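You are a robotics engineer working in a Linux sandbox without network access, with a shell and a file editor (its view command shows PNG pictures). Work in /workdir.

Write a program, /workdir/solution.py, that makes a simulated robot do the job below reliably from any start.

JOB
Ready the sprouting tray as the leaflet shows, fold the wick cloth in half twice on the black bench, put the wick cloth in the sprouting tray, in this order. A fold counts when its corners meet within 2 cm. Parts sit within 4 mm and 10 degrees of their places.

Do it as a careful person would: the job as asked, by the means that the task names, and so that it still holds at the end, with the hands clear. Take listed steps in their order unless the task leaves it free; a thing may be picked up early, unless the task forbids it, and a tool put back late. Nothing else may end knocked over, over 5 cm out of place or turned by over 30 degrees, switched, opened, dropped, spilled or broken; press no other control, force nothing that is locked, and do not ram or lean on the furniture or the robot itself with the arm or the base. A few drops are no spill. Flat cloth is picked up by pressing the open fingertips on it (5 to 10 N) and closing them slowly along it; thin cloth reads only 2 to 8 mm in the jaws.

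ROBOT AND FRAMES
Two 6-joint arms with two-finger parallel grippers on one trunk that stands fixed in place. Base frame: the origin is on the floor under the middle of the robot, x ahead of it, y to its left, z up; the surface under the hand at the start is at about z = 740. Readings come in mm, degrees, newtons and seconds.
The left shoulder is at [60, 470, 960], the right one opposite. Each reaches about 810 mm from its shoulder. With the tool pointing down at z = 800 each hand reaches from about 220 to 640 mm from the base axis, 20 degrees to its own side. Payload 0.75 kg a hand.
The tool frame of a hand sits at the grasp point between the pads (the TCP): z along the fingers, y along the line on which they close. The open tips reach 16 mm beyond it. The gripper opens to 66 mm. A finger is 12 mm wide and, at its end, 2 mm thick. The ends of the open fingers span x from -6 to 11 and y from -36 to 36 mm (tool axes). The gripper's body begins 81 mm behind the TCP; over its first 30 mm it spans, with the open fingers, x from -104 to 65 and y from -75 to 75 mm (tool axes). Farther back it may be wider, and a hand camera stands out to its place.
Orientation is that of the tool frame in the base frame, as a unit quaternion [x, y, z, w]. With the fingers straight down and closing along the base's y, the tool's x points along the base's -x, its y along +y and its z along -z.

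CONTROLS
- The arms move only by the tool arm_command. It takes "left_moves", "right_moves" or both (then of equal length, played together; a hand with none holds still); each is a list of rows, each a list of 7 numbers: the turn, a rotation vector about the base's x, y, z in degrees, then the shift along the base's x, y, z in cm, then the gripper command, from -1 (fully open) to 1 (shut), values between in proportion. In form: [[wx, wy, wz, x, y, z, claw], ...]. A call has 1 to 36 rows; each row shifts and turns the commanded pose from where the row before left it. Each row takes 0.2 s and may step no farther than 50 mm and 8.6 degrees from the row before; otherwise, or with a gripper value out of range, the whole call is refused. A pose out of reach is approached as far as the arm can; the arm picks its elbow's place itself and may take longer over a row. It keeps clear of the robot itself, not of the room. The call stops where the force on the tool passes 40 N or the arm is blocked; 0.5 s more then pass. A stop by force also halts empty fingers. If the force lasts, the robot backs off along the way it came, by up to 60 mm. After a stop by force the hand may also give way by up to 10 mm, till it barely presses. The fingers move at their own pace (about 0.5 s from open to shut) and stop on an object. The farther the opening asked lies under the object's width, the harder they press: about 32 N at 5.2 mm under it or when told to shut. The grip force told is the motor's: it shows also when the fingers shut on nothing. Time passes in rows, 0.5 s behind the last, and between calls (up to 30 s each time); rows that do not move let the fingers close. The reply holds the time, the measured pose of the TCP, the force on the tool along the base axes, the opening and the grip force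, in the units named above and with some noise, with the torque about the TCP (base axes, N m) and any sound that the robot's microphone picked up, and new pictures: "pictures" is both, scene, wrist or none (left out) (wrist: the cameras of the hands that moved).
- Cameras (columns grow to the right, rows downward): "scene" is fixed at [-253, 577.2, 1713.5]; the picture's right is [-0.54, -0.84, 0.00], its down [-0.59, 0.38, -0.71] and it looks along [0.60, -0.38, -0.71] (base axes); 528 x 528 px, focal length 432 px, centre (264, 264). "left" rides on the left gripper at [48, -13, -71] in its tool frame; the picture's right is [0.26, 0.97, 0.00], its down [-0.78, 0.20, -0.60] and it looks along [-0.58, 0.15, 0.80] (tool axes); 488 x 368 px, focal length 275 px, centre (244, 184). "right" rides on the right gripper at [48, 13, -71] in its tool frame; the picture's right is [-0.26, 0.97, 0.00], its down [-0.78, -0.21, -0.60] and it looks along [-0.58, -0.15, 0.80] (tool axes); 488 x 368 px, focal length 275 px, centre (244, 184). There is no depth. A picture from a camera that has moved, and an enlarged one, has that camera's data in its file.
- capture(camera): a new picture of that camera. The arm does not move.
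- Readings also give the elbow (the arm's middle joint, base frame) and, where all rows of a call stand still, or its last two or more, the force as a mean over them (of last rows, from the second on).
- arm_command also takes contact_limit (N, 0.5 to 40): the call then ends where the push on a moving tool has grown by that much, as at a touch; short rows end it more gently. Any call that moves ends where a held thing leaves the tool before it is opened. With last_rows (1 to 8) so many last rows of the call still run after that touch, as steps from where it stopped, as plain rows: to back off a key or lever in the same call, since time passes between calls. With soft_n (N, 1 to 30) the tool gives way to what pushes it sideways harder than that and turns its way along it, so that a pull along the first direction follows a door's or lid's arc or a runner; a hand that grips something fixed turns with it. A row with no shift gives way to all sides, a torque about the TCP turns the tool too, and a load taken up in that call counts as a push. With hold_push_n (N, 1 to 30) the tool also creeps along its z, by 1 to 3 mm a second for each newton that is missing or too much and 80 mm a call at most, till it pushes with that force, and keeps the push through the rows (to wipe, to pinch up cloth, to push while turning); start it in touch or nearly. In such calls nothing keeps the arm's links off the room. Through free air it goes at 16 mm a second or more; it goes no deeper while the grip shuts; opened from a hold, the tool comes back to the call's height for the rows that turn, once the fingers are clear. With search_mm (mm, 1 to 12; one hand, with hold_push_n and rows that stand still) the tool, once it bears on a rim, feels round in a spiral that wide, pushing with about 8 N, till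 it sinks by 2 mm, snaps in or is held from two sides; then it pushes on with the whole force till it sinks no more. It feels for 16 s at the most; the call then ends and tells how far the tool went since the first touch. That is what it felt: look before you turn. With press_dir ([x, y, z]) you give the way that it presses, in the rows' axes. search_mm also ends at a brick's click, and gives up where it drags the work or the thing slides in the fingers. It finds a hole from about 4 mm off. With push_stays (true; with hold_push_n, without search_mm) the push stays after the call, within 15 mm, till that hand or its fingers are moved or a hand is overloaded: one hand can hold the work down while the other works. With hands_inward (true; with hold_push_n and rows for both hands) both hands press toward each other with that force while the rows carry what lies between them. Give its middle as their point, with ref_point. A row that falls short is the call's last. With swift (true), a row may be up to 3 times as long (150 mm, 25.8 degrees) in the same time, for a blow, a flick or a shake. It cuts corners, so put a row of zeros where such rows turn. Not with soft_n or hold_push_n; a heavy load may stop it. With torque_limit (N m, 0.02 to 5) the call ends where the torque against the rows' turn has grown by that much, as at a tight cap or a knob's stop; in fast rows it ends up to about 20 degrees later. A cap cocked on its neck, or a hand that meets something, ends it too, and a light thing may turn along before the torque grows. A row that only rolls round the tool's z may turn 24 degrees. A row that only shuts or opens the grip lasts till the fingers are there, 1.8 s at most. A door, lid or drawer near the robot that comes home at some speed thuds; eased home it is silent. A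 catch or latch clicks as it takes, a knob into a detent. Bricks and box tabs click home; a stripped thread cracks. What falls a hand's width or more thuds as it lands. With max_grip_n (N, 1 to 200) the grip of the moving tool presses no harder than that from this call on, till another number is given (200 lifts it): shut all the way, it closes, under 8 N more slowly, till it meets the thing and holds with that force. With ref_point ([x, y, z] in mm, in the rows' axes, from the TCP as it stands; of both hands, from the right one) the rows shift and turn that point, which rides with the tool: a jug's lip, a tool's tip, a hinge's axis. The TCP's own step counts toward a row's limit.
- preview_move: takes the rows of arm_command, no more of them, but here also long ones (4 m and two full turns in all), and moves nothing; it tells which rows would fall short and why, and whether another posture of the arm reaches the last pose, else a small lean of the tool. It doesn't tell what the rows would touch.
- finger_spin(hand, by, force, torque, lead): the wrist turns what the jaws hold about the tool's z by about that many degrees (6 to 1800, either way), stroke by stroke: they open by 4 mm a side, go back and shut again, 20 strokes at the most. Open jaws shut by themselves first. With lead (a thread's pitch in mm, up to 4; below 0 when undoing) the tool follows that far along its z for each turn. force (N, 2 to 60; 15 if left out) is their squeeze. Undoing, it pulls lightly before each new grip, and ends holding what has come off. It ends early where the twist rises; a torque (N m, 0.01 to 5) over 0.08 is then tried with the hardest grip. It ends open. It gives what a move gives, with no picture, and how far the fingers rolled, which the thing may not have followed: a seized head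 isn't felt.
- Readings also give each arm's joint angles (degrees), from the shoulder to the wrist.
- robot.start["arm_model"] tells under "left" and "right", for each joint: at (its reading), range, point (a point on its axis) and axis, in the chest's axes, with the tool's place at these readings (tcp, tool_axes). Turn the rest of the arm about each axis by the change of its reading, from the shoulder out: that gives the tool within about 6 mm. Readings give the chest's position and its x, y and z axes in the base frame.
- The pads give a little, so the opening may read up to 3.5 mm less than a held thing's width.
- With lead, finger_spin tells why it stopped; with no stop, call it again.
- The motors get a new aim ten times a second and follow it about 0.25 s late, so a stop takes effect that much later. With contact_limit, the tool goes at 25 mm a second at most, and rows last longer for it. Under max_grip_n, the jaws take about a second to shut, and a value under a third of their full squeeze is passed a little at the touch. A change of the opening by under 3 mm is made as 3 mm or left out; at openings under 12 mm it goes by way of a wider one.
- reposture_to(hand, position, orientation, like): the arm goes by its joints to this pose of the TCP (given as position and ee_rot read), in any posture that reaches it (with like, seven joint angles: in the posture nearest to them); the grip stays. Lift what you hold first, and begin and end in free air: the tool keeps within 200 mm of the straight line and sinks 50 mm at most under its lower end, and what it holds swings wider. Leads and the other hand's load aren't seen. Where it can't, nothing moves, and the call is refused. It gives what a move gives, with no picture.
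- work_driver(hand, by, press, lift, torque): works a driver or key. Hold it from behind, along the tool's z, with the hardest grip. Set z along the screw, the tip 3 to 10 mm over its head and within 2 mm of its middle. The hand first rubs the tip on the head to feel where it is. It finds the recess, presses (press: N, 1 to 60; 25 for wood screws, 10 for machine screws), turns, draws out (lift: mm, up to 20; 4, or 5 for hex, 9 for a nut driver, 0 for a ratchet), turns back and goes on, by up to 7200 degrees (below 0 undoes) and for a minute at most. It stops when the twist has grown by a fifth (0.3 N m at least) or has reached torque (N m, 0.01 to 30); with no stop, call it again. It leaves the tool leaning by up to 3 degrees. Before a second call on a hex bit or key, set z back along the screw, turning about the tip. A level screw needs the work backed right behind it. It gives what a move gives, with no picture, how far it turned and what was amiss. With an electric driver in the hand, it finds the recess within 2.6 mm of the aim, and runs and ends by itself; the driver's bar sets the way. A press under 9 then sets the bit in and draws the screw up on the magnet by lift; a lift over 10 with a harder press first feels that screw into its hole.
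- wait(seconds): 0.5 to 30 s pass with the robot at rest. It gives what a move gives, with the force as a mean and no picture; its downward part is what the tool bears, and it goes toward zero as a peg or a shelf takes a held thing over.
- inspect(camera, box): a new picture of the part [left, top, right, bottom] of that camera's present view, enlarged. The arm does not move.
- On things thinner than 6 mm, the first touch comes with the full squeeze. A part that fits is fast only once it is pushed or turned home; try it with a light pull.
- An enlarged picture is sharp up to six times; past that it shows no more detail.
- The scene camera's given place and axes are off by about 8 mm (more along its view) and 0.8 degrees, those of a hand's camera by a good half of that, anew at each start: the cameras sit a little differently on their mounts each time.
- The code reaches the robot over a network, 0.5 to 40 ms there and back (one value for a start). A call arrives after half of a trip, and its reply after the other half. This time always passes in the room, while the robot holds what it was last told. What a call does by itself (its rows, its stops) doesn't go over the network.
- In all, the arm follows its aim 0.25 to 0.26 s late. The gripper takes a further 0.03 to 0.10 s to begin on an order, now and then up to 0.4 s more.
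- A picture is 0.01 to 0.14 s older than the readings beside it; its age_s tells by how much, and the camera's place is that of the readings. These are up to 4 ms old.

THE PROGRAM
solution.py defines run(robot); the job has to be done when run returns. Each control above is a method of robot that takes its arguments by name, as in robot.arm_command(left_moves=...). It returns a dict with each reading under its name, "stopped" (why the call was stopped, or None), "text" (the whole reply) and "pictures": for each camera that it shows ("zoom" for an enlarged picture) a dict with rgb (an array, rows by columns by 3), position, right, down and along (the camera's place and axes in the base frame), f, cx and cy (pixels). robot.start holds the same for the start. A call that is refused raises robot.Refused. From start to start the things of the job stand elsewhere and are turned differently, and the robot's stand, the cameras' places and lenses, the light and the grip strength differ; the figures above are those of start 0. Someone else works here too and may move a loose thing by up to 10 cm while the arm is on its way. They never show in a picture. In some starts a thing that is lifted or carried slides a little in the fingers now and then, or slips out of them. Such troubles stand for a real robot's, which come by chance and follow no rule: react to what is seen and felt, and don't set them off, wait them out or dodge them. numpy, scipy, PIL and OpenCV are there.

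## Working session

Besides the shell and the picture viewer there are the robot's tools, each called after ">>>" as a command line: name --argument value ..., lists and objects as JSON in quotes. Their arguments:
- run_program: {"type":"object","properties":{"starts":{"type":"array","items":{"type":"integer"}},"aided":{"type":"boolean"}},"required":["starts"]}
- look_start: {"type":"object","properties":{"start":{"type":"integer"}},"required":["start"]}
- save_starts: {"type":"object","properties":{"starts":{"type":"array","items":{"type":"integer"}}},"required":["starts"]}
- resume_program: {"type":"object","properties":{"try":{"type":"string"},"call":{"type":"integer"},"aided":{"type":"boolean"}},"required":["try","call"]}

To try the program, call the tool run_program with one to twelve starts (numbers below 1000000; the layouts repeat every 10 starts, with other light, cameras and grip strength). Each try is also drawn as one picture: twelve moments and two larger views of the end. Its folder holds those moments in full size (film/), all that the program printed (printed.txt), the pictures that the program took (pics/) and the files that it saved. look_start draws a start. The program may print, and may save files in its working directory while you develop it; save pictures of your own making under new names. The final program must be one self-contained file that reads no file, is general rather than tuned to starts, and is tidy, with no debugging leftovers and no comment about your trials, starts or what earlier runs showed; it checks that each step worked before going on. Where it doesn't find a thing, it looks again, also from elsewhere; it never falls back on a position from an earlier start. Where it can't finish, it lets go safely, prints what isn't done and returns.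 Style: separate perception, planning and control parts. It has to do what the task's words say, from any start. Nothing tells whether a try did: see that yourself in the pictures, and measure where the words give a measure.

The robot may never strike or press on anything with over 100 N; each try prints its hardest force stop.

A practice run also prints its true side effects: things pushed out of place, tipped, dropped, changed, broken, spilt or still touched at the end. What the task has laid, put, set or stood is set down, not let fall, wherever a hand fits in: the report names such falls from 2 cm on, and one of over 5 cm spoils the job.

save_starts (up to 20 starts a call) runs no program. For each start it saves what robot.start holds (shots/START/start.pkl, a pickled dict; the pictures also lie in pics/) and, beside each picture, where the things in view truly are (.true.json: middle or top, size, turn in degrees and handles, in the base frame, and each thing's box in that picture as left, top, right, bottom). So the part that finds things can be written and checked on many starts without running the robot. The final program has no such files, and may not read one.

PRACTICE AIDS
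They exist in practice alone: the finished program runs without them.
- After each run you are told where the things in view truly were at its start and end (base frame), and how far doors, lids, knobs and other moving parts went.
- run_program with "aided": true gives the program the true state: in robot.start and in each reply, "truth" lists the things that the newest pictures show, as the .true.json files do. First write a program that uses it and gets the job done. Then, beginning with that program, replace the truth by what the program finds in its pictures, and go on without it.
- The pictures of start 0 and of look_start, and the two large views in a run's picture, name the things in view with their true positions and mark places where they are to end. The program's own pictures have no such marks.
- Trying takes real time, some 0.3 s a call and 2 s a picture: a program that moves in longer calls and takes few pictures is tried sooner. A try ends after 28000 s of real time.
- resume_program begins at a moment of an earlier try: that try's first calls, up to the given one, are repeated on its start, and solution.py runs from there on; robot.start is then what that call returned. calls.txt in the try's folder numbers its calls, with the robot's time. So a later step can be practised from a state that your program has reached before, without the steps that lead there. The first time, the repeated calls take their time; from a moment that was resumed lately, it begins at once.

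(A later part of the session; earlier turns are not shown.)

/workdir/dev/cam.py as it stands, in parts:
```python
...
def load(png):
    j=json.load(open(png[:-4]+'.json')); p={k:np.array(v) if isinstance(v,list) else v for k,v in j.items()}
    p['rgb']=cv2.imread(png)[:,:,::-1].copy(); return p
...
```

```bash
cd /workdir && cat src/20_vision.py
```

```text
# ============================================================================
# Perception: pictures, and fitting solids to their edges
# ============================================================================

def colour_features(rgb):
    """Two measures of tint that do not depend on the light's strength, and brightness."""
    r, g, b = np.moveaxis(np.log(np.asarray(rgb, np.float32) + 12.0), -1, 0)
    return np.stack([r - g, b - (r + g) / 2, (r + g + b) / 6], -1)


class Picture:
    """A picture, with the pose that its camera is believed to have."""

    def __init__(self, data, camera=None):
        self.rgb = np.ascontiguousarray(data["rgb"], dtype=np.uint8)
        self.colours = self.rgb.astype(np.float32)
        self.focal = float(data["f"])
        self.centre = np.array([data["cx"], data["cy"]], float)
        self.size = np.array(self.rgb.shape[1::-1])
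        self.camera = stated_camera(data) if camera is None else camera
        self.tool = None
        self.joints = None
        self.hidden = np.zeros(self.rgb.shape[:2], np.uint8)

    @property
    def eye(self):
        return self.camera[:3, 3]

    def project(self, points):
        local = (np.asarray(points, float) - self.eye) @ self.camera[:3, :3]
        return local[..., :2] / np.maximum(local[..., 2:], 1.0) * self.focal + self.centre

    def rays(self, pixels):
        flat = (np.asarray(pixels, float) - self.centre) / self.focal
        return unit(np.concatenate([flat, np.ones_like(flat[..., :1])], -1) @ self.camera[:3, :3].T)

    def on_level(self, pixels, z):
        """Where the pixels' rays meet a level plane; very far off if they do not."""
        rays = self.rays(pixels)
        return self.eye + rays * ((z - self.eye[2]) / np.minimum(rays[..., 2], -1e-3))[..., None]

    def lookup(self, image, pixels):
        column, row = np.moveaxis(np.clip(pixels, 0, self.size - 1).astype(int), -1, 0)
        return image[row, column]

    def shows(self, pixels, margin=2.0):
        inside = np.all((pixels > margin) & (pixels < self.size - margin), -1)
        return inside & (self.lookup(self.hidden, pixels) == 0)

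    def sample(self, pixels):
        """Colours at a two-dimensional array of pixels."""
        grid = (pixels - 0.5).astype(np.float32)
        return cv2.remap(self.colours, grid[..., 0], grid[..., 1], cv2.INTER_LINEAR,
                         borderMode=cv2.BORDER_REPLICATE)

    def hide_fingers(self, opening):
        for sign in (1, -1):
            corners = []
            for height, margin in ((-1.0, 1.2), (25.0, 1.8), (45.0, 4.0), (68.0, 9.0)):
                for x in (7.8 + 0.205 * height + margin, -1.9 - 0.365 * height - margin):
                    for y in (-0.8, 2.4 + 0.43 * height + margin):
                        corners.append([x, sign * (opening / 2 + y), FINGERTIP[2] - height])
            pixels = np.clip(self.project(carry(self.tool, corners)), -20000, 20000)
            cv2.fillConvexPoly(self.hidden, cv2.convexHull(pixels.astype(np.int32)), 1)


def stated_camera(data):
    axes = np.stack([data["right"], data["down"], data["along"]], 1)
    return frame(Rotation.from_matrix(axes).as_matrix(), data["position"])


def stated_tool(reply, side):
    return frame(Rotation.from_quat(reply[side + "_ee_rot"]).as_matrix(), reply[side + "_position"])


COLOURS = {
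    "red": (205, 55, 40), "purple": (120, 65, 150), "yellow": (230, 180, 40),
    "blue": (45, 90, 175), "green": (75, 130, 75), "white": (240, 240, 240),
    "dark": (25, 25, 25), "grey": (120, 120, 120),
}


@dataclass
class Solid:
    """A box between two corners, or the upright cylinder inside that box.

    A solid of no colour only hides what is behind it; one that is not traced
    hides and colours, but its own edges are not looked for.
    """
    low: np.ndarray
    high: np.ndarray
    colour: str
    round: bool = False
    traced: bool = True
    pose: np.ndarray = field(default_factory=lambda: np.eye(4))

    def placed(self, pose, traced=True):
        return Solid(self.low, self.high, self.colour, self.round, self.traced and traced, pose @ self.pose)

    def hit(self, eye, rays):
        """Distance along each ray to the solid (inf for a miss), and the face that it meets."""
        start = carry(inverse(self.pose), eye)
        rays = rays @ self.pose[:3, :3] + 1e-12
        a, b = (self.low - start) / rays, (self.high - start) / rays
        near, far = np.minimum(a, b), np.maximum(a, b)
        if self.round:
            offset = (start - (self.low + self.high) / 2)[:2]
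            square = (rays[:, :2] ** 2).sum(1)
            middle = -(rays[:, :2] @ offset) / square
            spread = middle ** 2 - (offset @ offset - ((self.high[0] - self.low[0]) / 2) ** 2) / square
            half = np.where(spread > 0, np.sqrt(np.abs(spread)), -1.0)
            near[:, :2], far[:, :2] = (middle - half)[:, None], (middle + half)[:, None]
        enter = near.max(1)
        return np.where((enter < far.min(1)) & (enter > 0), enter, np.inf), near.argmax(1)

    def edges(self, eye):
        """Points on the edges and on the outline, each with the edge's direction."""
        middle, size = (self.low + self.high) / 2, self.high - self.low
        points, directions = [], []

        def add_line(start, direction, length):
            count = int(np.clip(length / 2.5, 2, 30))
            along = (np.arange(count) + 0.5) / count * length
            points.append(start + along[:, None] * direction)
            directions.append(np.tile(direction, (count, 1)))

        if self.round:
            radius = size[0] / 2
            angles = np.linspace(0, 2 * np.pi, int(16 + 1.5 * radius), endpoint=False)
            spokes = np.stack([np.cos(angles), np.sin(angles), 0 * angles], 1)
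            for z in ([self.high[2]] if size[2] < 1 else [self.low[2], self.high[2]]):
                points.append([middle[0], middle[1], z] + radius * spokes)
                directions.append(np.cross(UP, spokes))
            offset = carry(inverse(self.pose), eye) - middle
            if size[2] >= 1 and np.hypot(*offset[:2]) > radius:
                grazing = np.degrees(np.arccos(radius / np.hypot(*offset[:2])))
                for sign in (1, -1):
                    foot = middle - UP * size[2] / 2 + radius * heading(azimuth_of(offset) + sign * grazing)
                    add_line(foot, UP, size[2])
        else:
            for axis in np.flatnonzero(size > 5):
                for corner in ((0, 0), (0, 1), (1, 0), (1, 1)):
                    add_line(self.low + np.insert(corner, axis, 0) * size, np.eye(3)[axis], size[axis])
        return carry(self.pose, np.vstack(points)), np.vstack(directions) @ self.pose[:3, :3].T


def box(x, y, z, colour, traced=True):
    low, high = np.array([x, y, z], float).T
    return Solid(low, high, colour, False, traced)


def cylinder(radius, z, colour, at=(0.0, 0.0), traced=True):
    low = np.array([at[0] - radius, at[1] - radius, z[0]], float)
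    high = np.array([at[0] + radius, at[1] + radius, z[1]], float)
    return Solid(low, high, colour, True, traced)


def first_hits(solids, eye, rays):
    """For each ray the index of the nearest solid (-1 for none), its face and its distance."""
    hits = [solid.hit(eye, rays) for solid in solids]
    distances, faces = np.array([h[0] for h in hits]), np.array([h[1] for h in hits])
    nearest, each = distances.argmin(0), np.arange(len(rays))
    distance = distances[nearest, each]
    return np.where(np.isfinite(distance), nearest, -1), faces[nearest, each], distance


def image_normals(picture, points, directions):
    pixels = picture.project(points)
    along = unit(picture.project(points + 0.05 * directions) - pixels)
    return pixels, np.stack([-along[:, 1], along[:, 0]], 1)


def visible_edges(picture, solids):
    """Edge points that the picture should show, with their direction and change of colour."""
    traced = [(i, *s.edges(picture.eye)) for i, s in enumerate(solids) if s.traced and s.colour]
    owner = np.concatenate([np.full(len(points), i) for i, points, _ in traced])
    points, directions = np.vstack([t[1] for t in traced]), np.vstack([t[2] for t in traced])
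    pixels, normals = image_normals(picture, points, directions)
    distance = np.linalg.norm(points - picture.eye, axis=1)
    step = normals * (0.5 * picture.focal / distance)[:, None]
    (a, face_a, far_a), (b, face_b, far_b) = (
        first_hits(solids, picture.eye, picture.rays(pixels + sign * step)) for sign in (-1, 1))
    names = np.array([s.colour or "" for s in solids] + ["grey"])
    crease = (a == b) & (face_a != face_b) & (names[a] == "grey")
    keep = picture.shows(pixels) & ((a == owner) | (b == owner)) & (names[a] != "") & (names[b] != "")
    keep &= crease | (names[a] != names[b]) | ((a < 0) != (b < 0))
    keep &= np.abs(np.minimum(far_a, far_b) - distance) < 4.0
    features = colour_features([COLOURS.get(name, COLOURS["grey"]) for name in names])
    features[-1, 2] = np.nan
    change = np.nan_to_num(features[b] - features[a])
    change[np.linalg.norm(change, axis=1) < 0.2] = 0.0
    return points[keep], directions[keep], unit(change[keep])


def find_edges(picture, pixels, normals, changes, reach):
    """Look along each normal for an edge of the expected kind: its offset, and whether there is one."""
    offsets = np.arange(-reach - 2.0, reach + 2.01, 0.5)
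    profiles = picture.sample(pixels[:, None] + offsets[None, :, None] * normals[:, None])
    strength = np.linalg.norm(gaussian_filter1d(profiles, 1.8, axis=1, order=1), axis=-1)
    slopes = unit(gaussian_filter1d(colour_features(profiles), 2.2, axis=1, order=1))
    agreement = np.where(changes.any(1)[:, None], (slopes * changes[:, None]).sum(-1), 1.0)
    peak = (strength >= np.roll(strength, 1, 1)) & (strength > np.roll(strength, -1, 1))
    score = np.sqrt(strength) * peak * (agreement > 0.3) * agreement * np.exp(-0.5 * (offsets / reach) ** 2)
    score[:, np.abs(offsets) > reach] = 0.0
    best, each = np.clip(score.argmax(1), 1, len(offsets) - 2), np.arange(len(pixels))
    before, top, after = (strength[each, best + k] for k in (-1, 0, 1))
    fine = np.clip(0.5 * (before - after) / np.minimum(before - 2 * top + after, -1e-6), -1, 1)
    offset = offsets[best] + 0.5 * fine
    found = (score[each, best] > 0) & (top > 1.5) & picture.shows(pixels + offset[:, None] * normals)
    return offset, found


@dataclass
class Sighting:
    """A thing's pose as fitted in one picture."""
    picture: Picture
    pose: np.ndarray
    covariance: np.ndarray
    matched: int
    share: float


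def fit_pose(picture, edges_at, pose, spread, reaches, expected=None):
    """Move a pose till the edges that edges_at(pose) lists lie on those in the picture.

    spread tells how far it may lie from the expected pose, as six deviations
    or as their covariance; reaches are the searches' lengths in pixels.
    """
    expected = pose if expected is None else expected
    prior = np.linalg.inv(spread if np.ndim(spread) == 2 else np.diag(np.square(spread, dtype=float)))
    information, close = prior, np.zeros(1, bool)
    for reach in reaches:
        points, directions, changes = edges_at(pose)
        if len(points) < 6:
            return Sighting(picture, pose, np.linalg.inv(prior), 0, 0.0)
        pixels, normals = image_normals(picture, points, directions)
        offset, found = find_edges(picture, pixels, normals, changes, reach)
        targets = pixels + offset[:, None] * normals
        local = carry(inverse(pose), points)

        def misses(trial):
            return ((picture.project(carry(trial, local)) - targets) * normals).sum(1)

        noise = max(0.8, reach / 3.0)
        for tolerance in (reach / 2.0, reach / 3.0, reach / 4.0):
            miss = misses(pose)
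            jacobian = np.stack([(misses(nudged(pose, 0.01 * e)) - miss) / 0.01 for e in np.eye(6)], 1)
            weight = found / (1 + (miss / tolerance) ** 2) ** 2 / noise ** 2
            information = jacobian.T @ (weight[:, None] * jacobian) + prior
            pull = jacobian.T @ (weight * miss) + prior @ difference(pose, expected)
            pose = nudged(pose, -np.linalg.solve(information, pull))
        close = found & (np.abs(misses(pose)) < max(1.0, reach / 2.5))
    return Sighting(picture, pose, np.linalg.inv(information), int(close.sum()), float(close.mean()))


def fit_solids(picture, solids, pose, spread, reaches, others=(), expected=None):
    """Fit a thing made of solids; others are placed solids that may hide it."""
    others = [solid.placed(np.eye(4), traced=False) for solid in others]

    def edges_at(trial):
        return visible_edges(picture, [solid.placed(trial) for solid in solids] + others)

    return fit_pose(picture, edges_at, pose, spread, reaches, expected)


def finger_edges(opening):
    """The fingertips' outline in the tool frame: points, and directions with the finger on one hand."""
    points, directions = [], []
    for sign in (1, -1):
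        front, back = np.array([7.8, opening / 2, FINGERTIP[2]]), np.array([-1.9, opening / 2, FINGERTIP[2]])
        for start, line, first, last, count in (
                (front + [0, 2.4, 0], np.array([8.2, 17.15, -40.0]), 0.05, 0.7, 12),
                (front, back - front, 0.15, 0.85, 6),
                (back, np.array([-14.6, 4.1, -40.0]), 0.05, 1.0, 14)):
            points.append((start + np.linspace(first, last, count)[:, None] * line) * [1, sign, 1])
            way = -1.0 if count == 12 else 1.0
            directions.append(np.tile(unit(line) * [1, sign, 1] * way * sign, (count, 1)))
    return np.vstack(points), np.vstack(directions)


def find_camera_mount(data, tool, opening):
    """The hand camera's true pose in the tool frame, from the fingertips in its picture."""
    picture = Picture(data, inverse(tool) @ stated_camera(data))
    points, directions = finger_edges(opening)
    _, normals = image_normals(picture, points, directions)
    shifts = np.mgrid[-14:14.1:1.0, -14:14.1:1.0, -15:15.1:2.5].reshape(3, -1).T @ picture.camera[:3, :3].T
    pixels = picture.project(points + shifts[:, None])
    light = cv2.GaussianBlur(colour_features(picture.rgb)[..., 2], (0, 0), 0.7)
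    contrast = picture.lookup(light, pixels + 4 * normals) - picture.lookup(light, pixels - 4 * normals)
    guess = frame(None, shifts[np.clip(contrast, -0.25, 0.3).sum(1).argmax()])
    lighter = np.tile(UP, (len(points), 1))
    fit = fit_pose(picture, lambda pose: (carry(pose, points), directions @ pose[:3, :3].T, lighter),
                   guess, [15, 15, 15, 0.5, 0.5, 0.5], (8, 5, 3, 2, 2), np.eye(4))
    return inverse(fit.pose) @ picture.camera, fit.share
```

```bash
cd /workdir && cat src/30_things.py src/50_control.py
```

```text
# ============================================================================
# Perception: the things of the job
# ============================================================================

SOCKET_TOP = 26.0       # height of the tray's and the rack's top over the bench
SEAT = 6.0              # height of a seated part's foot over the bench


@dataclass
class Kind:
    """A kind of part. Its frame has the origin at its foot and z along it."""
    name: str
    colour: str
    solids: list
    width: float        # across the place where it is held
    grip_height: float  # where the fingers' ends lie on it
    mark_height: float  # of the middle of its coloured portion
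    stem: float         # radius of the portion that enters the socket
    height: float


def dial(name, colour):
    solids = [cylinder(4.0, (0, 20), "grey"), cylinder(6.0, (20, 32), "grey"),
              cylinder(15.0, (32, 46), colour), cylinder(13.0, (46, 46.1), "white")]
    return Kind(name, colour, solids, 30.0, 33.0, 41.0, 4.0, 46.0)


FEEDER = Kind("drip feeder", "blue",
              [cylinder(10.0, (0, 20), "blue"), cylinder(14.0, (20, 27), "blue"), cylinder(16.0, (27, 86), None)],
              32.0, 44.0, 25.0, 10.0, 86.0)
THERMOMETER = dial("dial thermometer", "red")
METER = dial("moisture meter", "purple")
STAKE = Kind("name stake", "yellow",
             [cylinder(4.0, (0, 20), "yellow"), cylinder(7.0, (20, 32), "yellow"),
              box((-2, 2), (-15, 15), (32, 56), "yellow")],
             30.0, 36.0, 40.0, 4.0, 56.0)


@dataclass
class Socket:
    kind: Kind
    at: tuple
    filled: bool

    @property
    def seat(self):
        return frame(None, [*self.at, SEAT])


class Holder:
    """The tray or the rack. Its frame lies on the bench under the middle socket."""

    def __init__(self, name, body, sockets, ringed):
        self.name, self.body, self.sockets, self.ringed = name, body, sockets, ringed
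        self.pose = None

    def solids(self):
        solids = list(self.body)
        for socket in self.sockets:
            kind, top = socket.kind, SOCKET_TOP
            if self.ringed:
                solids.append(cylinder(kind.stem + 7.4, (top, top + 0.1), kind.colour, socket.at))
            if socket.filled:
                solids += [solid.placed(socket.seat) for solid in kind.solids[1:]]
            else:
                bore = cylinder(kind.stem + 2.0, (top, top + 0.2), "green" if self.ringed else None, socket.at)
                solids.append(bore)
        return solids

    def placed_solids(self):
        return [solid.placed(self.pose) for solid in self.solids()]

    def marks(self):
        """The coloured spots by which it is known: their colours and places."""
        return [(s.kind.colour, np.array([*s.at, SEAT + s.kind.mark_height if s.filled else SOCKET_TOP]))
                for s in self.sockets if s.filled or self.ringed]


def empty_tray():
    body = [box((-21.5, 21.5), (-110, 110), (0, SOCKET_TOP), "green"),
            box((-241, -21.5), (-109.5, 109.5), (0, SOCKET_TOP - 0.7), "green")]
    kinds = (FEEDER, THERMOMETER, STAKE, METER, FEEDER)
    sockets = [Socket(kind, (0.0, 46.0 * (2 - i)), False) for i, kind in enumerate(kinds)]
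    return Holder("sprouting tray", body, sockets, True)


def full_rack():
    body = [box((-120, 120), (-24, 24), (2, SOCKET_TOP), "grey")]
    kinds = (THERMOMETER, METER, STAKE, FEEDER, FEEDER)
    sockets = [Socket(kind, (48.0 * (i - 2), 0.0), True) for i, kind in enumerate(kinds)]
    return Holder("socket block", body, sockets, False)


HUES = {"red": (2, 16, 0.42), "yellow": (48, 13, 0.5), "green": (122, 38, 0.18),
        "blue": (222, 22, 0.3), "purple": (283, 34, 0.22)}


def colour_mask(picture, colour):
    smooth = cv2.GaussianBlur(picture.colours, (0, 0), 0.7)
    hue, saturation, value = np.moveaxis(cv2.cvtColor(smooth, cv2.COLOR_RGB2HSV), -1, 0)
    middle, width, least = HUES[colour]
    return (np.abs(wrap(hue - middle)) < width) & (saturation > least) & (value > 45) & (picture.hidden == 0)


def colour_spots(picture, colour, z, sizes=(8.0, 60.0)):
    """Where spots of a colour and of about a part's size would lie at this height."""
    mask = cv2.morphologyEx(colour_mask(picture, colour).astype(np.uint8), cv2.MORPH_CLOSE, np.ones((3, 3)))
    _, _, stats, _ = cv2.connectedComponentsWithStats(mask)
    stats = stats[1:][stats[1:, cv2.CC_STAT_AREA] >= 8]
    places = picture.on_level(stats[:, :2] + stats[:, 2:4] / 2, z)
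    size = stats[:, 2:4].max(1) * np.linalg.norm(places - picture.eye, axis=1) / picture.focal
    return places[(size > sizes[0]) & (size < sizes[1]) & (np.linalg.norm(places[:, :2], axis=1) < 1200)]


def guess_poses(picture, holder):
    """Poses that put the holder's coloured marks on spots in the picture, the best first."""
    marks = holder.marks()
    local = np.array([place for _, place in marks])
    spots = [colour_spots(picture, colour, BENCH_Z + place[2]) for colour, place in marks]
    guesses = []
    for i in range(len(marks)):
        for j in range(i):
            span = np.linalg.norm((local[i] - local[j])[:2])
            for a in spots[i]:
                for b in spots[j]:
                    stretch = np.linalg.norm((a - b)[:2]) / span
                    if not 0.7 < stretch < 1.35:
                        continue
                    axes = rotation([0, 0, azimuth_of(a - b) - azimuth_of(local[i] - local[j])])
                    middle = (local[i] + local[j]) / 2
                    places = (a + b) / 2 + (local - middle) @ axes.T * stretch
                    gaps = np.array([np.linalg.norm((s - p)[:, :2], axis=1).min(initial=99.0)
                                     for s, p in zip(spots, places)])
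                    if (gaps < 14).sum() >= min(3, len(marks)):
                        origin = np.r_[(places.mean(0) - axes @ local.mean(0))[:2], BENCH_Z]
                        guesses.append((np.minimum(gaps, 20).sum() + 10 * abs(stretch - 1), frame(axes, origin)))
    distinct = []
    for _, pose in sorted(guesses, key=lambda guess: guess[0]):
        if all(np.abs(difference(pose, other)).max() > 6 for other in distinct):
            distinct.append(pose)
    return distinct[:3]


def sight_holder(picture, holder, calibrated=True, others=()):
    """Find the tray or the rack in a picture: where it was last, else by its colours."""
    spread = [12, 12, 3, 0.6, 0.6, 5] if calibrated else [25, 25, 15, 4, 4, 6]
    solids = holder.solids()

    def refine(pose):
        scale = picture.focal / np.linalg.norm(carry(pose, [0, 0, SOCKET_TOP]) - picture.eye)
        reaches = [max(2.0, mm * scale) for mm in (7, 6, 4, 3, 2, 1.2, 0.8)]
        return fit_solids(picture, solids, pose, spread, reaches, others, level_frame(
            [*pose[:2, 3], BENCH_Z], yaw_of(pose)))

    best = refine(holder.pose) if holder.pose is not None else None
    if best is None or best.share < 0.75:
        for sighting in map(refine, guess_poses(picture, holder)):
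            if best is None or sighting.matched > best.matched:
                best = sighting
    return best if best is not None and best.share > 0.5 and best.matched > 40 else None


# ============================================================================
# Control: moving the hands
# ============================================================================

PLAY = np.array([0.27, 0.72, 0.38, 0.15, 0.18, 0.1])     # a joint's lag behind its command, by friction
STIFFNESS = np.array([0.75, 4.0, 3.5, 0.18, 0.65, 0.18])  # N m per degree
FAST, STEADY, SLOW = 38.0, 18.0, 6.0                      # mm per row
SHUT = 0.0


def spaced(routes, speed):
    """Poses, one for each row, along routes that are travelled together with a gentle start and stop."""
    def length(a, b):
        step = difference(b, a)
        return max(np.linalg.norm(step[:3]), 5.5 * np.linalg.norm(step[3:]), 1e-3)

    legs = np.max([[length(a, b) for a, b in zip(route, route[1:])] for route in routes], 0)
    marks = np.r_[0.0, np.cumsum(legs)]
    count = int(np.ceil(marks[-1] / speed)) + (marks[-1] > 0.6 * speed) + (marks[-1] > 3 * speed)
    pace = np.minimum(np.minimum(np.arange(count) + 0.7, count - 0.5 - np.arange(count)) / 2.0, 1.0)
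    rows = [[] for _ in routes]
    for done in np.cumsum(pace) / pace.sum() * marks[-1]:
        leg = min(np.searchsorted(marks, done) - 1, len(legs) - 1)
        for route, poses in zip(routes, rows):
            poses.append(nudged(route[leg], difference(route[leg + 1], route[leg]) * (done - marks[leg]) / legs[leg]))
    return rows


class Hand:
    """One arm with its gripper and camera. All its poses are true ones, not readings."""

    def __init__(self, body, side):
        self.body, self.side = body, side
        self.model = ArmModel(body.robot.start, side)
        self.slack = np.zeros(6)      # where in the friction's play each joint's command lies
        self.sag = np.zeros(6)        # what is added to the commands to bear the load
        self.load = 0.0
        self.aperture = FULL_OPENING
        self.read(body.robot.start)

    def read(self, reply):
        rough = np.array(reply[self.side + "_joint angles"], float)[ArmModel.JOINTS]
        self.joints = self.model.solve(stated_tool(reply, self.side), rough)
        self.opening = float(reply[self.side + "_width"])
        self.force = np.array(reply[self.side + "_ft_force"], float)

    @property
    def pose(self):
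        return self.model.true_pose(self.joints)

    @property
    def tip(self):
        return carry(self.pose, FINGERTIP)

    def commands(self, poses):
        """Joint commands, from the present one on, that overcome friction and load along the poses."""
        joints, slack = self.joints, self.slack
        commands = [joints + slack + self.sag]
        for pose in poses:
            previous, joints = joints, self.model.reading_for(pose, joints)
            slack = np.clip(slack + 8.0 * (joints - previous), -PLAY, PLAY)
            lever = np.degrees(self.model.forward(joints, True)[1][2]) / 1000.0
            self.sag = self.load * lever / STIFFNESS
            commands.append(joints + slack + self.sag)
        self.slack = slack
        return commands

    def picture(self, data):
        picture = Picture(data, self.pose @ self.model.mount)
        picture.tool, picture.joints = self.pose, self.joints
        picture.hide_fingers(self.opening)
        return picture

    def look(self, window=None):
        """A new picture; with a window (left, top, right, bottom) an enlarged one."""
        if window is None:
            return self.picture(self.body.call("capture", camera=self.side)["pictures"][self.side])
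        box = [int(edge) for edge in window]
        return self.picture(self.body.call("inspect", camera=self.side, box=box)["pictures"]["zoom"])

    def move(self, *poses, speed=FAST, **options):
        return self.body.move({self: poses}, speed, **options)

    def shift(self, vector, speed=STEADY, **options):
        return self.move(shifted(self.pose, vector), speed=speed, **options)

    def set_opening(self, opening, rows=1):
        self.body.set_openings({self: opening}, rows)

    def settle(self, pose, point=FINGERTIP, level=0.8, height=1.5):
        """Bring a point that rides with the tool to where it is in the pose; the wrist does the last of it."""
        goal = carry(pose, point)
        for _ in range(7):
            now = self.pose
            miss = goal - carry(now, point)
            askew = np.linalg.norm(difference(pose, now)[3:])
            if abs(miss[2]) > height or np.linalg.norm(miss[:2]) > 3.5 or askew > 1.8:
                self.move(pose, speed=STEADY)
            elif np.linalg.norm(miss[:2]) > level:
                wrist = now[:3, 3] - self.model.hand_length * now[:3, 2]
                lever = carry(now, point) - wrist
                step = np.r_[miss[:2], -(miss[:2] @ lever[:2]) / lever[2]]
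                turn = rotation(np.degrees(np.cross(lever, step)) / (lever @ lever))
                self.move(frame(turn, wrist - turn @ wrist) @ now, speed=STEADY)
            else:
                return True
        return False


class Body:
    """Both hands, and the calls to the robot."""

    def __init__(self, robot):
        self.robot = robot
        self.hands = {side: Hand(self, side) for side in ("left", "right")}

    def call(self, control, **arguments):
        reply = getattr(self.robot, control)(**arguments)
        for hand in self.hands.values():
            if hand.side + "_position" in reply:
                hand.read(reply)
        return reply

    def move(self, routes, speed=FAST, **options):
        """Move hands together through their poses. Returns why the move was stopped, or None."""
        tracks = spaced([[hand.pose, *poses] for hand, poses in routes.items()], speed)
        return self.follow(dict(zip(routes, tracks)), **options)

    def follow(self, tracks, **options):
        """Move hands together through poses that lie a row apart."""
        before = {hand: (hand.joints, hand.slack) for hand in tracks}
        steps, goals = {}, {}
        for hand, poses in tracks.items():
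            commands = hand.commands(poses)
            goals[hand] = commands[-1] - hand.slack - hand.sag
            aims = [hand.model.forward(joints) for joints in commands]
            steps[hand] = np.array([difference(b, a) for a, b in zip(aims, aims[1:])])
        pieces = np.max([np.maximum(np.linalg.norm(s[:, :3], axis=1) / 49.0, np.linalg.norm(s[:, 3:], axis=1) / 8.4)
                         for s in steps.values()], 0).astype(int) + 1
        rows = {hand: [self.row(step, hand.aperture) for step in np.repeat(s / pieces[:, None], pieces, 0)]
                for hand, s in steps.items()}
        stopped = self.send(rows, **options)
        for hand, (joints, slack) in before.items():
            moved = hand.joints - joints
            short = np.zeros(6) if stopped else goals[hand] - hand.joints
            stuck = np.abs(moved) < 0.08
            hand.slack = np.where(stuck, np.clip(hand.slack + short, -0.85 * PLAY, 0.85 * PLAY), hand.slack)
        return stopped

    def set_openings(self, openings, count=1):
        rows = {hand: [self.row(np.zeros(6), width) for width in np.linspace(hand.aperture, opening, count + 1)[1:]]
                for hand, opening in openings.items()}
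        for hand, opening in openings.items():
            hand.aperture = opening
        self.send(rows)
        if any(opening == SHUT and hand.opening > 60 for hand, opening in openings.items()):
            self.call("wait", seconds=0.5)

    def send(self, rows, **options):
        for first in range(0, len(next(iter(rows.values()))), 36):
            moves = {hand.side + "_moves": some[first:first + 36] for hand, some in rows.items()}
            stopped = self.call("arm_command", **moves, **options)["stopped"]
            if stopped:
                return stopped
        return None

    @staticmethod
    def row(step, opening):
        claw = np.clip(1.0 - 2.0 * opening / FULL_OPENING, -1.0, 1.0)
        return [float(value) for value in (*step[3:], *(step[:3] / 10.0), claw)]
```

```bash
cd /workdir && cat src/60_plan.py src/70_parts.py src/90_run.py dev/debug.py dev/util.py dev/build.sh dev/mont.py
```

```text
# ============================================================================
# Planning: poses for looking, gripping and travelling
# ============================================================================

TRAVEL_Z = 930.0        # the fingertips clear everything but the leaflet at this height


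def bearing(hand, point):
    return azimuth_of(np.asarray(point) - hand.model.shoulder)


def aimed(point, azimuth, tilt, offset=FINGERTIP):
    """The tool pose that puts a point of the tool frame on a point of the room."""
    return tool_pose(point, azimuth, tilt) @ frame(None, -np.asarray(offset, float))


def least_tilt(hand, places, tilt, offset=FINGERTIP, spare=14.0):
    """The least tilt, from the given one on, with which the hand reaches each (point, azimuth)."""
    for lean in np.arange(tilt, 44.0):
        if all(hand.model.spare_reach(aimed(point, azimuth, lean, offset)) > spare for point, azimuth in places):
            return lean
    raise Trouble(f"the {hand.side} hand cannot reach {np.round(places[0][0])}")


def view_pose(hand, point, azimuth, tilt, offset):
    """A pose from which the camera sees the point at the given place of the tool frame."""
    for _ in range(12):
        pose = aimed(point, azimuth, tilt, offset)
        if hand.model.spare_reach(pose) > 10.0:
            break
        tilt, offset = min(tilt + 3.0, 40.0), np.add(offset, [-4.0, 0.0, 4.0])
    return pose


def within_reach(hand, pose):
    """The pose, drawn toward the shoulder as far as is needed."""
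    missing = 8.0 - hand.model.spare_reach(pose)
    return shifted(pose, -heading(bearing(hand, pose[:3, 3])) * 1.1 * max(missing, 0.0))


def raised(hand, pose, z):
    """The pose with the fingertips at least that high."""
    return within_reach(hand, shifted(pose, UP * max(0.0, z - carry(pose, FINGERTIP)[2])))


def backed(pose, distance):
    return pose @ frame(None, [0.0, 0.0, -distance])


def over(hand, pose, z=TRAVEL_Z):
    """A route to the pose that crosses the bench at that height."""
    return [raised(hand, hand.pose, z), raised(hand, pose, z), pose]


def rest_pose(hand):
    side = np.sign(hand.model.shoulder[1])
    return tool_pose(hand.model.shoulder + [330.0, -70.0 * side, 40.0], -10.0 * side, 0.0)


# ============================================================================
# The job: readying the tray
# ============================================================================

RACK_WEIGHT = 5.5
RACK_GRIP_Z = 8.0


def search(hand, holder, calibrated=True):
    """Look for the tray or the rack from one place after another, and note where it is."""
    side = np.sign(hand.model.shoulder[1])
    spots = [(560, 240), (560, 400), (560, 80), (420, 240), (420, 400), (420, 80), (660, 300), (560, 540)]
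    if side < 0:
        spots = [(590, 400), (560, 250), (560, 540), (420, 400), (420, 250), (500, 80), (420, 540), (680, 400)]
    spots = [np.array([x, side * y, BENCH_Z]) for x, y in spots]
    if holder.pose is not None:
        spots.insert(0, holder.pose[:3, 3])
    for spot in spots:
        hand.move(*over(hand, view_pose(hand, spot, bearing(hand, spot) * 0.6, 0.0, (-130, 0, 270))))
        sighting = sight_holder(hand.look(), holder, calibrated)
        if sighting:
            holder.pose = sighting.pose
            return sighting
    raise Trouble(f"the {holder.name} was not found")


def calibrate(body, pairs):
    """Each hand looks at its holder from several sides, which shows the errors of its readings."""
    sightings = {hand: [search(hand, holder, False)] for hand, holder in pairs.items()}
    views = [(0, 4, (-35, 0, 150)), (42, 22, (-10, 0, 135)), (0, 30, (-15, 0, 135)), (-42, 22, (-10, 0, 135)),
             (-20, 0, (-20, 0, 130))]
    for turn, tilt, offset in views:
        routes = {}
        for hand, holder in pairs.items():
            point = carry(holder.pose, UP * SOCKET_TOP)
            routes[hand] = [view_pose(hand, point, bearing(hand, point) + turn, tilt, offset)]
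        body.move(routes)
        for hand, holder in pairs.items():
            sighting = sight_holder(hand.look(), holder, False)
            if sighting:
                sightings[hand].append(sighting)
                holder.pose = sighting.pose
    for hand, holder in pairs.items():
        holder.pose, misfit = hand.model.calibrate(sightings[hand])
        note("calibrated", hand.side, len(sightings[hand]), hand.model.errors, misfit, holder.pose[:3, 3],
             [round(s.share, 2) for s in sightings[hand]])


def locate(hand, holder, others=()):
    """Measure the holder's pose from where the hand is. Returns how far it is from where it was believed."""
    sighting = sight_holder(hand.look(), holder, others=others)
    if sighting is None:
        return None
    step = difference(sighting.pose, holder.pose)
    note("  locate", holder.name, step, sighting.matched, sighting.share)
    holder.pose = sighting.pose
    return max(np.linalg.norm(step[:3]), 2.0 * abs(step[5]))


def close_in(hand, holder, goal, distance, others=lambda: ()):
    """Go to the pose goal() backed off by a distance, and look, till the holder is where it was believed."""
    for _ in range(4):
        hand.move(*over(hand, backed(goal(), distance), min(TRAVEL_Z - 60, hand.tip[2] + 60)))
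        moved = locate(hand, holder, others())
        if moved is None:
            search(hand, holder)
        elif moved < 12.0:
            return
    raise Trouble(f"the {holder.name} could not be kept in view")


def rack_grip(rack_pose, tilt):
    return rack_pose @ aimed([4.0, 0.0, RACK_GRIP_Z], 0.0, tilt)


def move_rack(hand, rack, place):
    """Carry the rack, just clear of the bench, to a new pose. Returns where it was taken from."""
    def tilt():
        return least_tilt(hand, [(carry(p, [4, 0, RACK_GRIP_Z]), yaw_of(p)) for p in (rack.pose, place)], 8.0)

    hand.set_opening(FULL_OPENING)
    close_in(hand, rack, lambda: rack_grip(rack.pose, tilt()), 110.0)
    grip = rack_grip(rack.pose, tilt())
    hand.move(shifted(grip, UP * 60), shifted(grip, UP * 26))
    locate(hand, rack)
    grip = rack_grip(rack.pose, tilt())
    hand.settle(shifted(grip, UP * 24), level=2.0, height=4.0)
    hand.move(grip, speed=SLOW)
    hand.settle(grip, level=1.5, height=2.5)
    hand.set_opening(SHUT, 3)
    note("rack gripped", hand.opening, difference(hand.pose, grip))
    origin = rack.pose
    held = inverse(hand.pose) @ rack.pose
    hand.load = RACK_WEIGHT
    start = shifted(hand.pose, UP * 24)
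    hand.move(start, speed=SLOW)
    note("rack lifted", difference(hand.pose, start), hand.force)
    hand.look()
    down = place @ inverse(held)
    hand.move(start, shifted(down, UP * 24), speed=STEADY)
    note("rack carried", difference(hand.pose, shifted(down, UP * 24)), hand.force)
    hand.look()
    hand.move(shifted(down, UP * 4), speed=SLOW)
    note("rack low", difference(hand.pose, down), hand.force)
    hand.load = 0.0
    hand.move(down, speed=SLOW)
    note("rack down", difference(hand.pose, down), hand.force)
    hand.set_opening(FULL_OPENING, 3)
    rack.pose = place
    hand.move(shifted(hand.pose, UP * 60), backed(down, 130.0))
    locate(hand, rack)
    return origin


def part_grip(kind, turn, tilt):
    """The tool's pose in the part's frame."""
    return aimed(UP * kind.grip_height, turn, tilt)


def transfer(hand, rack, slot, tray, socket, turn):
    kind = slot.kind
    places = [(carry(h.pose @ s.seat, UP * (kind.grip_height + 30)), yaw_of(h.pose) + turn)
              for h, s in ((rack, slot), (tray, socket))]
    grip = part_grip(kind, turn, least_tilt(hand, places, 24.0 if turn else 16.0))
    hand.aperture = kind.width + 18.0
    hand.move(*over(hand, backed(rack.pose @ slot.seat @ grip, 90.0)))
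    close_in(hand, rack, lambda: rack.pose @ slot.seat @ grip, 90.0)
    above = kind.height - kind.grip_height + 8.0
    hand.move(backed(rack.pose @ slot.seat @ grip, above))
    locate(hand, rack)
    goal = rack.pose @ slot.seat @ grip
    hand.move(goal, speed=SLOW)
    note("settled", hand.settle(goal, height=1.2), difference(hand.pose, goal))
    hand.set_opening(SHUT, 3)
    held = inverse(hand.pose) @ rack.pose @ slot.seat
    note(kind.name, "gripped", hand.opening, difference(hand.pose, goal))
    hand.look()
    hand.shift(UP * 32, SLOW)
    slot.filled = False
    hand.look((130, 0, 358, 230))

    def carried():
        return [solid.placed(hand.pose @ held) for solid in kind.solids]

    def seated():
        return tray.pose @ socket.seat @ inverse(held)

    hand.move(shifted(hand.pose, UP * 45), within_reach(hand, shifted(backed(seated(), 30), UP * 60)))
    locate(hand, tray, carried())
    foot = held[:3, 3]
    hand.move(shifted(seated(), UP * 28), speed=STEADY)
    locate(hand, tray, carried())
    hand.look((130, 0, 358, 230))
    hover = shifted(seated(), UP * 23)
    note("settled", hand.settle(hover, foot, 0.7, 2.0), carry(hand.pose, foot) - carry(hover, foot))
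    hand.look()
    for depth in (12, -2):
        goal = carry(tray.pose @ socket.seat, UP * depth)
        hand.shift(goal - carry(hand.pose, foot), SLOW)
        note("  down", carry(hand.pose, foot) - carry(tray.pose @ socket.seat, [0, 0, 0]), hand.force)
    hand.set_opening(kind.width + 9.0, 2)
    socket.filled = True
    hand.move(backed(hand.pose, above + 5), backed(hand.pose, 100), speed=STEADY)
    locate(hand, tray)


def ready_tray(body, tray):
    left, right = body.hands["left"], body.hands["right"]
    rack = full_rack()
    calibrate(body, {left: rack, right: tray})
    origin = move_rack(left, rack, level_frame([425.0, -15.0, BENCH_Z], 5.0))
    left.move(*over(left, rest_pose(left)))
    for slot, socket, turn in ((3, 4, 0.0), (4, 0, 0.0), (0, 1, 42.0), (1, 3, -42.0), (2, 2, 0.0)):
        transfer(right, rack, rack.sockets[slot], tray, tray.sockets[socket], turn)
    move_rack(left, rack, origin)


def note(*words):
    pass


def run(robot):
    body = Body(robot)
    for hand in body.hands.values():
        hand.model.mount, _ = find_camera_mount(robot.start["pictures"][hand.side],
                                                stated_tool(robot.start, hand.side), hand.opening)
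    tray = empty_tray()
    ready_tray(body, tray)


# ---- development harness
import pickle, traceback
np.set_printoptions(precision=1, suppress=True, linewidth=200)
LOG=[]; STATE={}
def note(*words):
    with open('notes.txt','a') as f:
        f.write('[%d %.0fs] '%(len(LOG)-1,STATE.get('t',0))+' '.join(('%.2f'%w if isinstance(w,(float,np.floating)) else str(w)) for w in words)+'\n')
def truth(name):
    return STATE.get('truth',{}).get(name)
class Logged:
    def __init__(s,r):
        s._r=r; s.start=r.start; s.Refused=r.Refused; LOG.append(('start',{},r.start))
    def __getattr__(s,n):
        def f(**k):
            o=getattr(s._r,n)(**k); LOG.append((n,k,o)); STATE['t']=o.get('time_s',STATE.get('t',0))
            if o.get('stopped'): note('   stop:',o['stopped'][:110])
            for l in o['text'].split('\n'):
                if 'sound' in l or 'heard' in l or 'short' in l: note('   text:',l[:160])
            for t in o.get('truth',[]): STATE.setdefault('truth',{})[t['name']+(' top' if 'top' in t else '')]=t
            return o
        return f
def harness(job):
    def run(robot):
        try: job(Logged(robot))
        except Exception: print(traceback.format_exc()[-900:])
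        finally: pickle.dump(LOG,open('log.pkl','wb'))
    return run
run=harness(run)
import pickle,time,sys; from lib import *
np.set_printoptions(precision=2, suppress=True, linewidth=200)
def models(st):
    M={}
    for h in('left','right'):
        M[h]=ArmModel(st,h); M[h].mount,_=find_camera_mount(st['pictures'][h],stated_tool(st,h),st[h+'_width'])
    return M
def mkpic(m,h,data,o):
    q=m.solve(stated_tool(o,h),np.array(o[h+'_joint angles'])[m.JOINTS]); tool=m.true_pose(q)
    p=Picture(data,tool@m.mount); p.tool=tool; p.joints=q; p.hide_fingers(o[h+'_width']); return p
def hand_pics(run):
    L=pickle.load(open(f'/workdir/runs/{run}/log.pkl','rb')); last={}; out=[]
    for n,k,o in L:
        last.update(o)
        for c,p in o.get('pictures',{}).items():
            h=k.get('camera',c)
            if h!='scene': out.append((h,p,dict(last)))
    return L[0][2],out
def draw(p,solids,sc=2,hide=True):
    im=cv2.resize(p.rgb,None,fx=sc,fy=sc,interpolation=cv2.INTER_CUBIC)
    if hide:
        cs,_=cv2.findContours(p.hidden,cv2.RETR_LIST,cv2.CHAIN_APPROX_SIMPLE); cv2.drawContours(im,[(c*sc).astype(np.int32) for c in cs],-1,(255,0,255),1)
    if solids:
        P,D,C=visible_edges(p,solids); uv,n=image_normals(p,P,D); off,f=find_edges(p,uv,n,C,2.)
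        for u,o,ff in zip(uv,off,f): cv2.circle(im,tuple(int(x*16) for x in u*sc-.5),20,(0,255,255) if ff and abs(o)<1 else (255,0,0),-1,cv2.LINE_AA,4)
    return im
def show(ims,cols,name='a'):
    ims=list(ims)
    H=max(i.shape[0] for i in ims); W=max(i.shape[1] for i in ims)
    ims=[cv2.copyMakeBorder(i,0,H-i.shape[0],0,W-i.shape[1],0) for i in ims]
    while len(ims)%cols: ims.append(ims[0]*0)
    cv2.imwrite(f'/workdir/view/{name}.png',np.vstack([np.hstack(ims[i:i+cols]) for i in range(0,len(ims),cols)])[:,:,::-1])
#!/bin/bash
# build.sh [extra files]: lib.py from src; solution.py = src + extras
cd /workdir; cat src/*.py > dev/lib.py; cat src/*.py "$@" > solution.py
import sys,cv2,glob,numpy as np,os
# usage: mont.py out cols scale files...
out,cols,sc=sys.argv[1],int(sys.argv[2]),float(sys.argv[3])
fs=sys.argv[4:]
ims=[]
for f in fs:
    im=cv2.imread(f); im=cv2.resize(im,None,fx=sc,fy=sc,interpolation=cv2.INTER_AREA if sc<1 else cv2.INTER_CUBIC)
    cv2.putText(im,os.path.basename(f)[:-4],(3,14),0,.5,(0,255,255),1); ims.append(im)
H=max(i.shape[0] for i in ims); W=max(i.shape[1] for i in ims)
ims=[cv2.copyMakeBorder(i,0,H-i.shape[0],0,W-i.shape[1],0) for i in ims]
while len(ims)%cols: ims.append(ims[0]*0)
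cv2.imwrite('/workdir/view/'+out+'.png',np.vstack([np.hstack(ims[i:i+cols]) for i in range(0,len(ims),cols)]))
```

```bash
cd /workdir && cat runs/010_start0/notes.txt && ls runs/010_start0 runs/010_start0/pics | grep -v json | head -80 && cat shots/0/*scene*.true.json | head -c 3000; ls shots/0
```

```text
[21 23s] calibrated left 6 [ 0.  -0.  -0.3  1.9 -1.2  0.5 -0.4  0.8] 2.70 [559.5 212.7 740. ] [0.72, 0.81, 0.81, 0.81, 0.73, 0.79]
[21 23s] calibrated right 6 [ 0.   0.1 -0.4  1.7  3.9  0.6  0.2  0.1] 2.84 [ 594.  -355.7  740. ] [0.75, 0.88, 0.92, 0.9, 0.92, 0.91]
[24 28s]   locate socket block [-0.9 -0.6 -1.7 -0.5 -0.4 -0.2] 127 0.90
[26 29s]   locate socket block [-0.   1.4 -1.6  0.5  0.6 -0.1] 99 0.77
[30 34s] rack gripped 47.90 [ 0.9  0.4  0.3 -0.1 -0.   0.1]
[31 36s] rack lifted [ 0.1  1.6 -3.4  0.6  0.3 -0.1] [  4.5  -2.3 -10.1]
[33 40s] rack carried [ 3.7  1.7  3.6  0.7 -1.2 -0.4] [-10.2  16.4  -1.6]
[35 42s] rack low [ 0.9 -1.3  5.4 -0.5 -0.6  0.2] [ 1.5 -2.2 -2.3]
[36 43s] rack down [-2.6  1.1 -2.8 -0.   0.8  0.6] [-4.6  5.5  4.4]
[39 46s]   locate socket block [-3.   1.6  0.8 -0.1 -0.4  0.5] 123 0.87
[63 78s]   locate socket block [ 4.7  0.4  0.3  0.2 -0.9 -0.6] 51 0.89
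[67 83s] settled True [-0.1 -0.4  0.2  0.5 -0.1 -0.4]
[68 85s] drip feeder gripped 30.40 [ 1.2  0.2  0.4  0.7 -0.3 -0.3]
[73 92s]   locate sprouting tray [-0.1 -0.1  0.3 -0.   0.2  0.2] 109 0.83
[75 94s]   locate sprouting tray [ 0.3  0.  -0.6  0.1 -0.  -0.2] 139 0.89
[77 95s] settled True [0.1 0.2 0.6]
[79 96s]   down [-0.5  0.3 12.8] [2.1 0.2 2.5]
[80 97s]   down [0.3 0.1 0.6] [3.3 1.4 6.6]
[83 100s]   locate sprouting tray [-0.5 -0.2  1.  -0.   0.2  0. ] 150 0.91
runs/010_start0:
calls.txt
film
film.png
log.pkl
notes.txt
pics
printed.txt
solution.py

runs/010_start0/pics:
000_left.png
000_right.png
000_scene.png
002_left.png
005_left.png
007_right.png
009_left.png
010_right.png
013_left.png
014_right.png
016_left.png
017_right.png
020_left.png
021_right.png
023_left.png
024_right.png
028_left.png
030_left.png
038_left.png
040_left.png
046_left.png
051_right.png
054_right.png
056_right.png
059_right.png
061_right.png
063_right.png
066_right.png
068_right.png
070_right.png
073_right.png
075_right.png
077_right.png
082_right.png
085_zoom.png
087_right.png
090_right.png
091_zoom.png
093_right.png
099_right.png
102_right.png
105_right.png
107_right.png
109_right.png
112_right.png
114_right.png
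116_right.png
119_right.png
pics
start.pklcat: 'shots/0/*scene*.true.json': No such file or directory
```

View /workdir/start0/pics/000_scene.png

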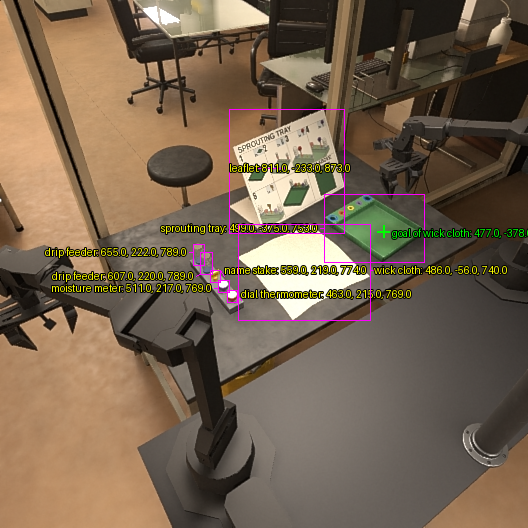

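```bash
cd /workdir && P=runs/010_start0/pics && python3 dev/mont.py a 3 1 $P/051_right.png $P/054_right.png $P/075_right.png $P/077_right.png $P/082_right.png $P/085_zoom.png $P/087_right.png $P/090_right.png $P/091_zoom.png $P/093_right.png $P/099_right.png $P/102_right.png; ls shots/0/pics; cat shots/0/pics/*scene*.true.json | python3 -c "
import json,sys
d=json.load(sys.stdin)
for t in (d if isinstance(d,list) else d.get('things',d)): print(t)"
```

```text
000_left.json
000_left.png
000_left.true.json
000_right.json
000_right.png
000_right.true.json
000_scene.json
000_scene.png
000_scene.true.json
{'name': 'sprouting tray', 'centre': [499.0, -375.0, 753.0], 'size': [220.0, 263.0, 26.0], 'yaw': -83.0, 'tilt': 0, 'foot_top_z': [740.0, 766.0], 'box': [324, 194, 424, 262]}
{'name': 'drip feeder', 'centre': [655.0, 222.0, 789.0], 'size': [32.0, 32.0, 86.0], 'yaw': -88.0, 'tilt': 0, 'foot_top_z': [746.0, 832.0], 'box': [193, 244, 204, 265]}
{'name': 'dial thermometer', 'centre': [463.0, 215.0, 769.0], 'size': [30.0, 30.0, 46.0], 'yaw': -88.0, 'tilt': 0, 'foot_top_z': [746.0, 792.0], 'box': [227, 290, 237, 302]}
{'name': 'name stake', 'centre': [559.0, 219.0, 774.0], 'size': [30.0, 14.0, 56.0], 'yaw': -88.0, 'tilt': 0, 'foot_top_z': [746.0, 802.0], 'box': [210, 270, 220, 282]}
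{'name': 'moisture meter', 'centre': [511.0, 217.0, 769.0], 'size': [30.0, 30.0, 46.0], 'yaw': -88.0, 'tilt': 0, 'foot_top_z': [746.0, 792.0], 'box': [218, 280, 229, 292]}
{'name': 'drip feeder', 'centre': [607.0, 220.0, 789.0], 'size': [32.0, 32.0, 86.0], 'yaw': -88.0, 'tilt': 0, 'foot_top_z': [746.0, 832.0], 'box': [200, 252, 212, 274]}
{'name': 'wick cloth', 'centre': [486.0, -56.0, 740.0], 'corners': [[325.0, 97.0, 741.0], [333.0, -206.0, 741.0], [637.0, -203.0, 741.0], [629.0, 99.0, 741.0]], 'top_z': 742.0, 'own_corners': [[325.0, 97.0, 741.0], [333.0, -206.0, 741.0], [637.0, -203.0, 741.0], [629.0, 99.0, 741.0]], 'lies_open': 1.0, 'box': [238, 224, 370, 320]}
{'name': 'black bench', 'top': [615.0, -95.0, 740.0], 'size': [1090.0, 680.0], 'yaw': -90.0}
{'name': 'sprouting tray', 'top': [477.0, -378.0, 744.0], 'size': [210.0, 210.0], 'yaw': -83.0}
{'name': 'leaflet', 'centre': [811.0, -233.0, 873.0], 'size': [420.0, 193.0, 265.0], 'yaw': -82.0, 'tilt': 0, 'foot_top_z': [740.0, 1005.0], 'box': [229, 109, 344, 233]}
```

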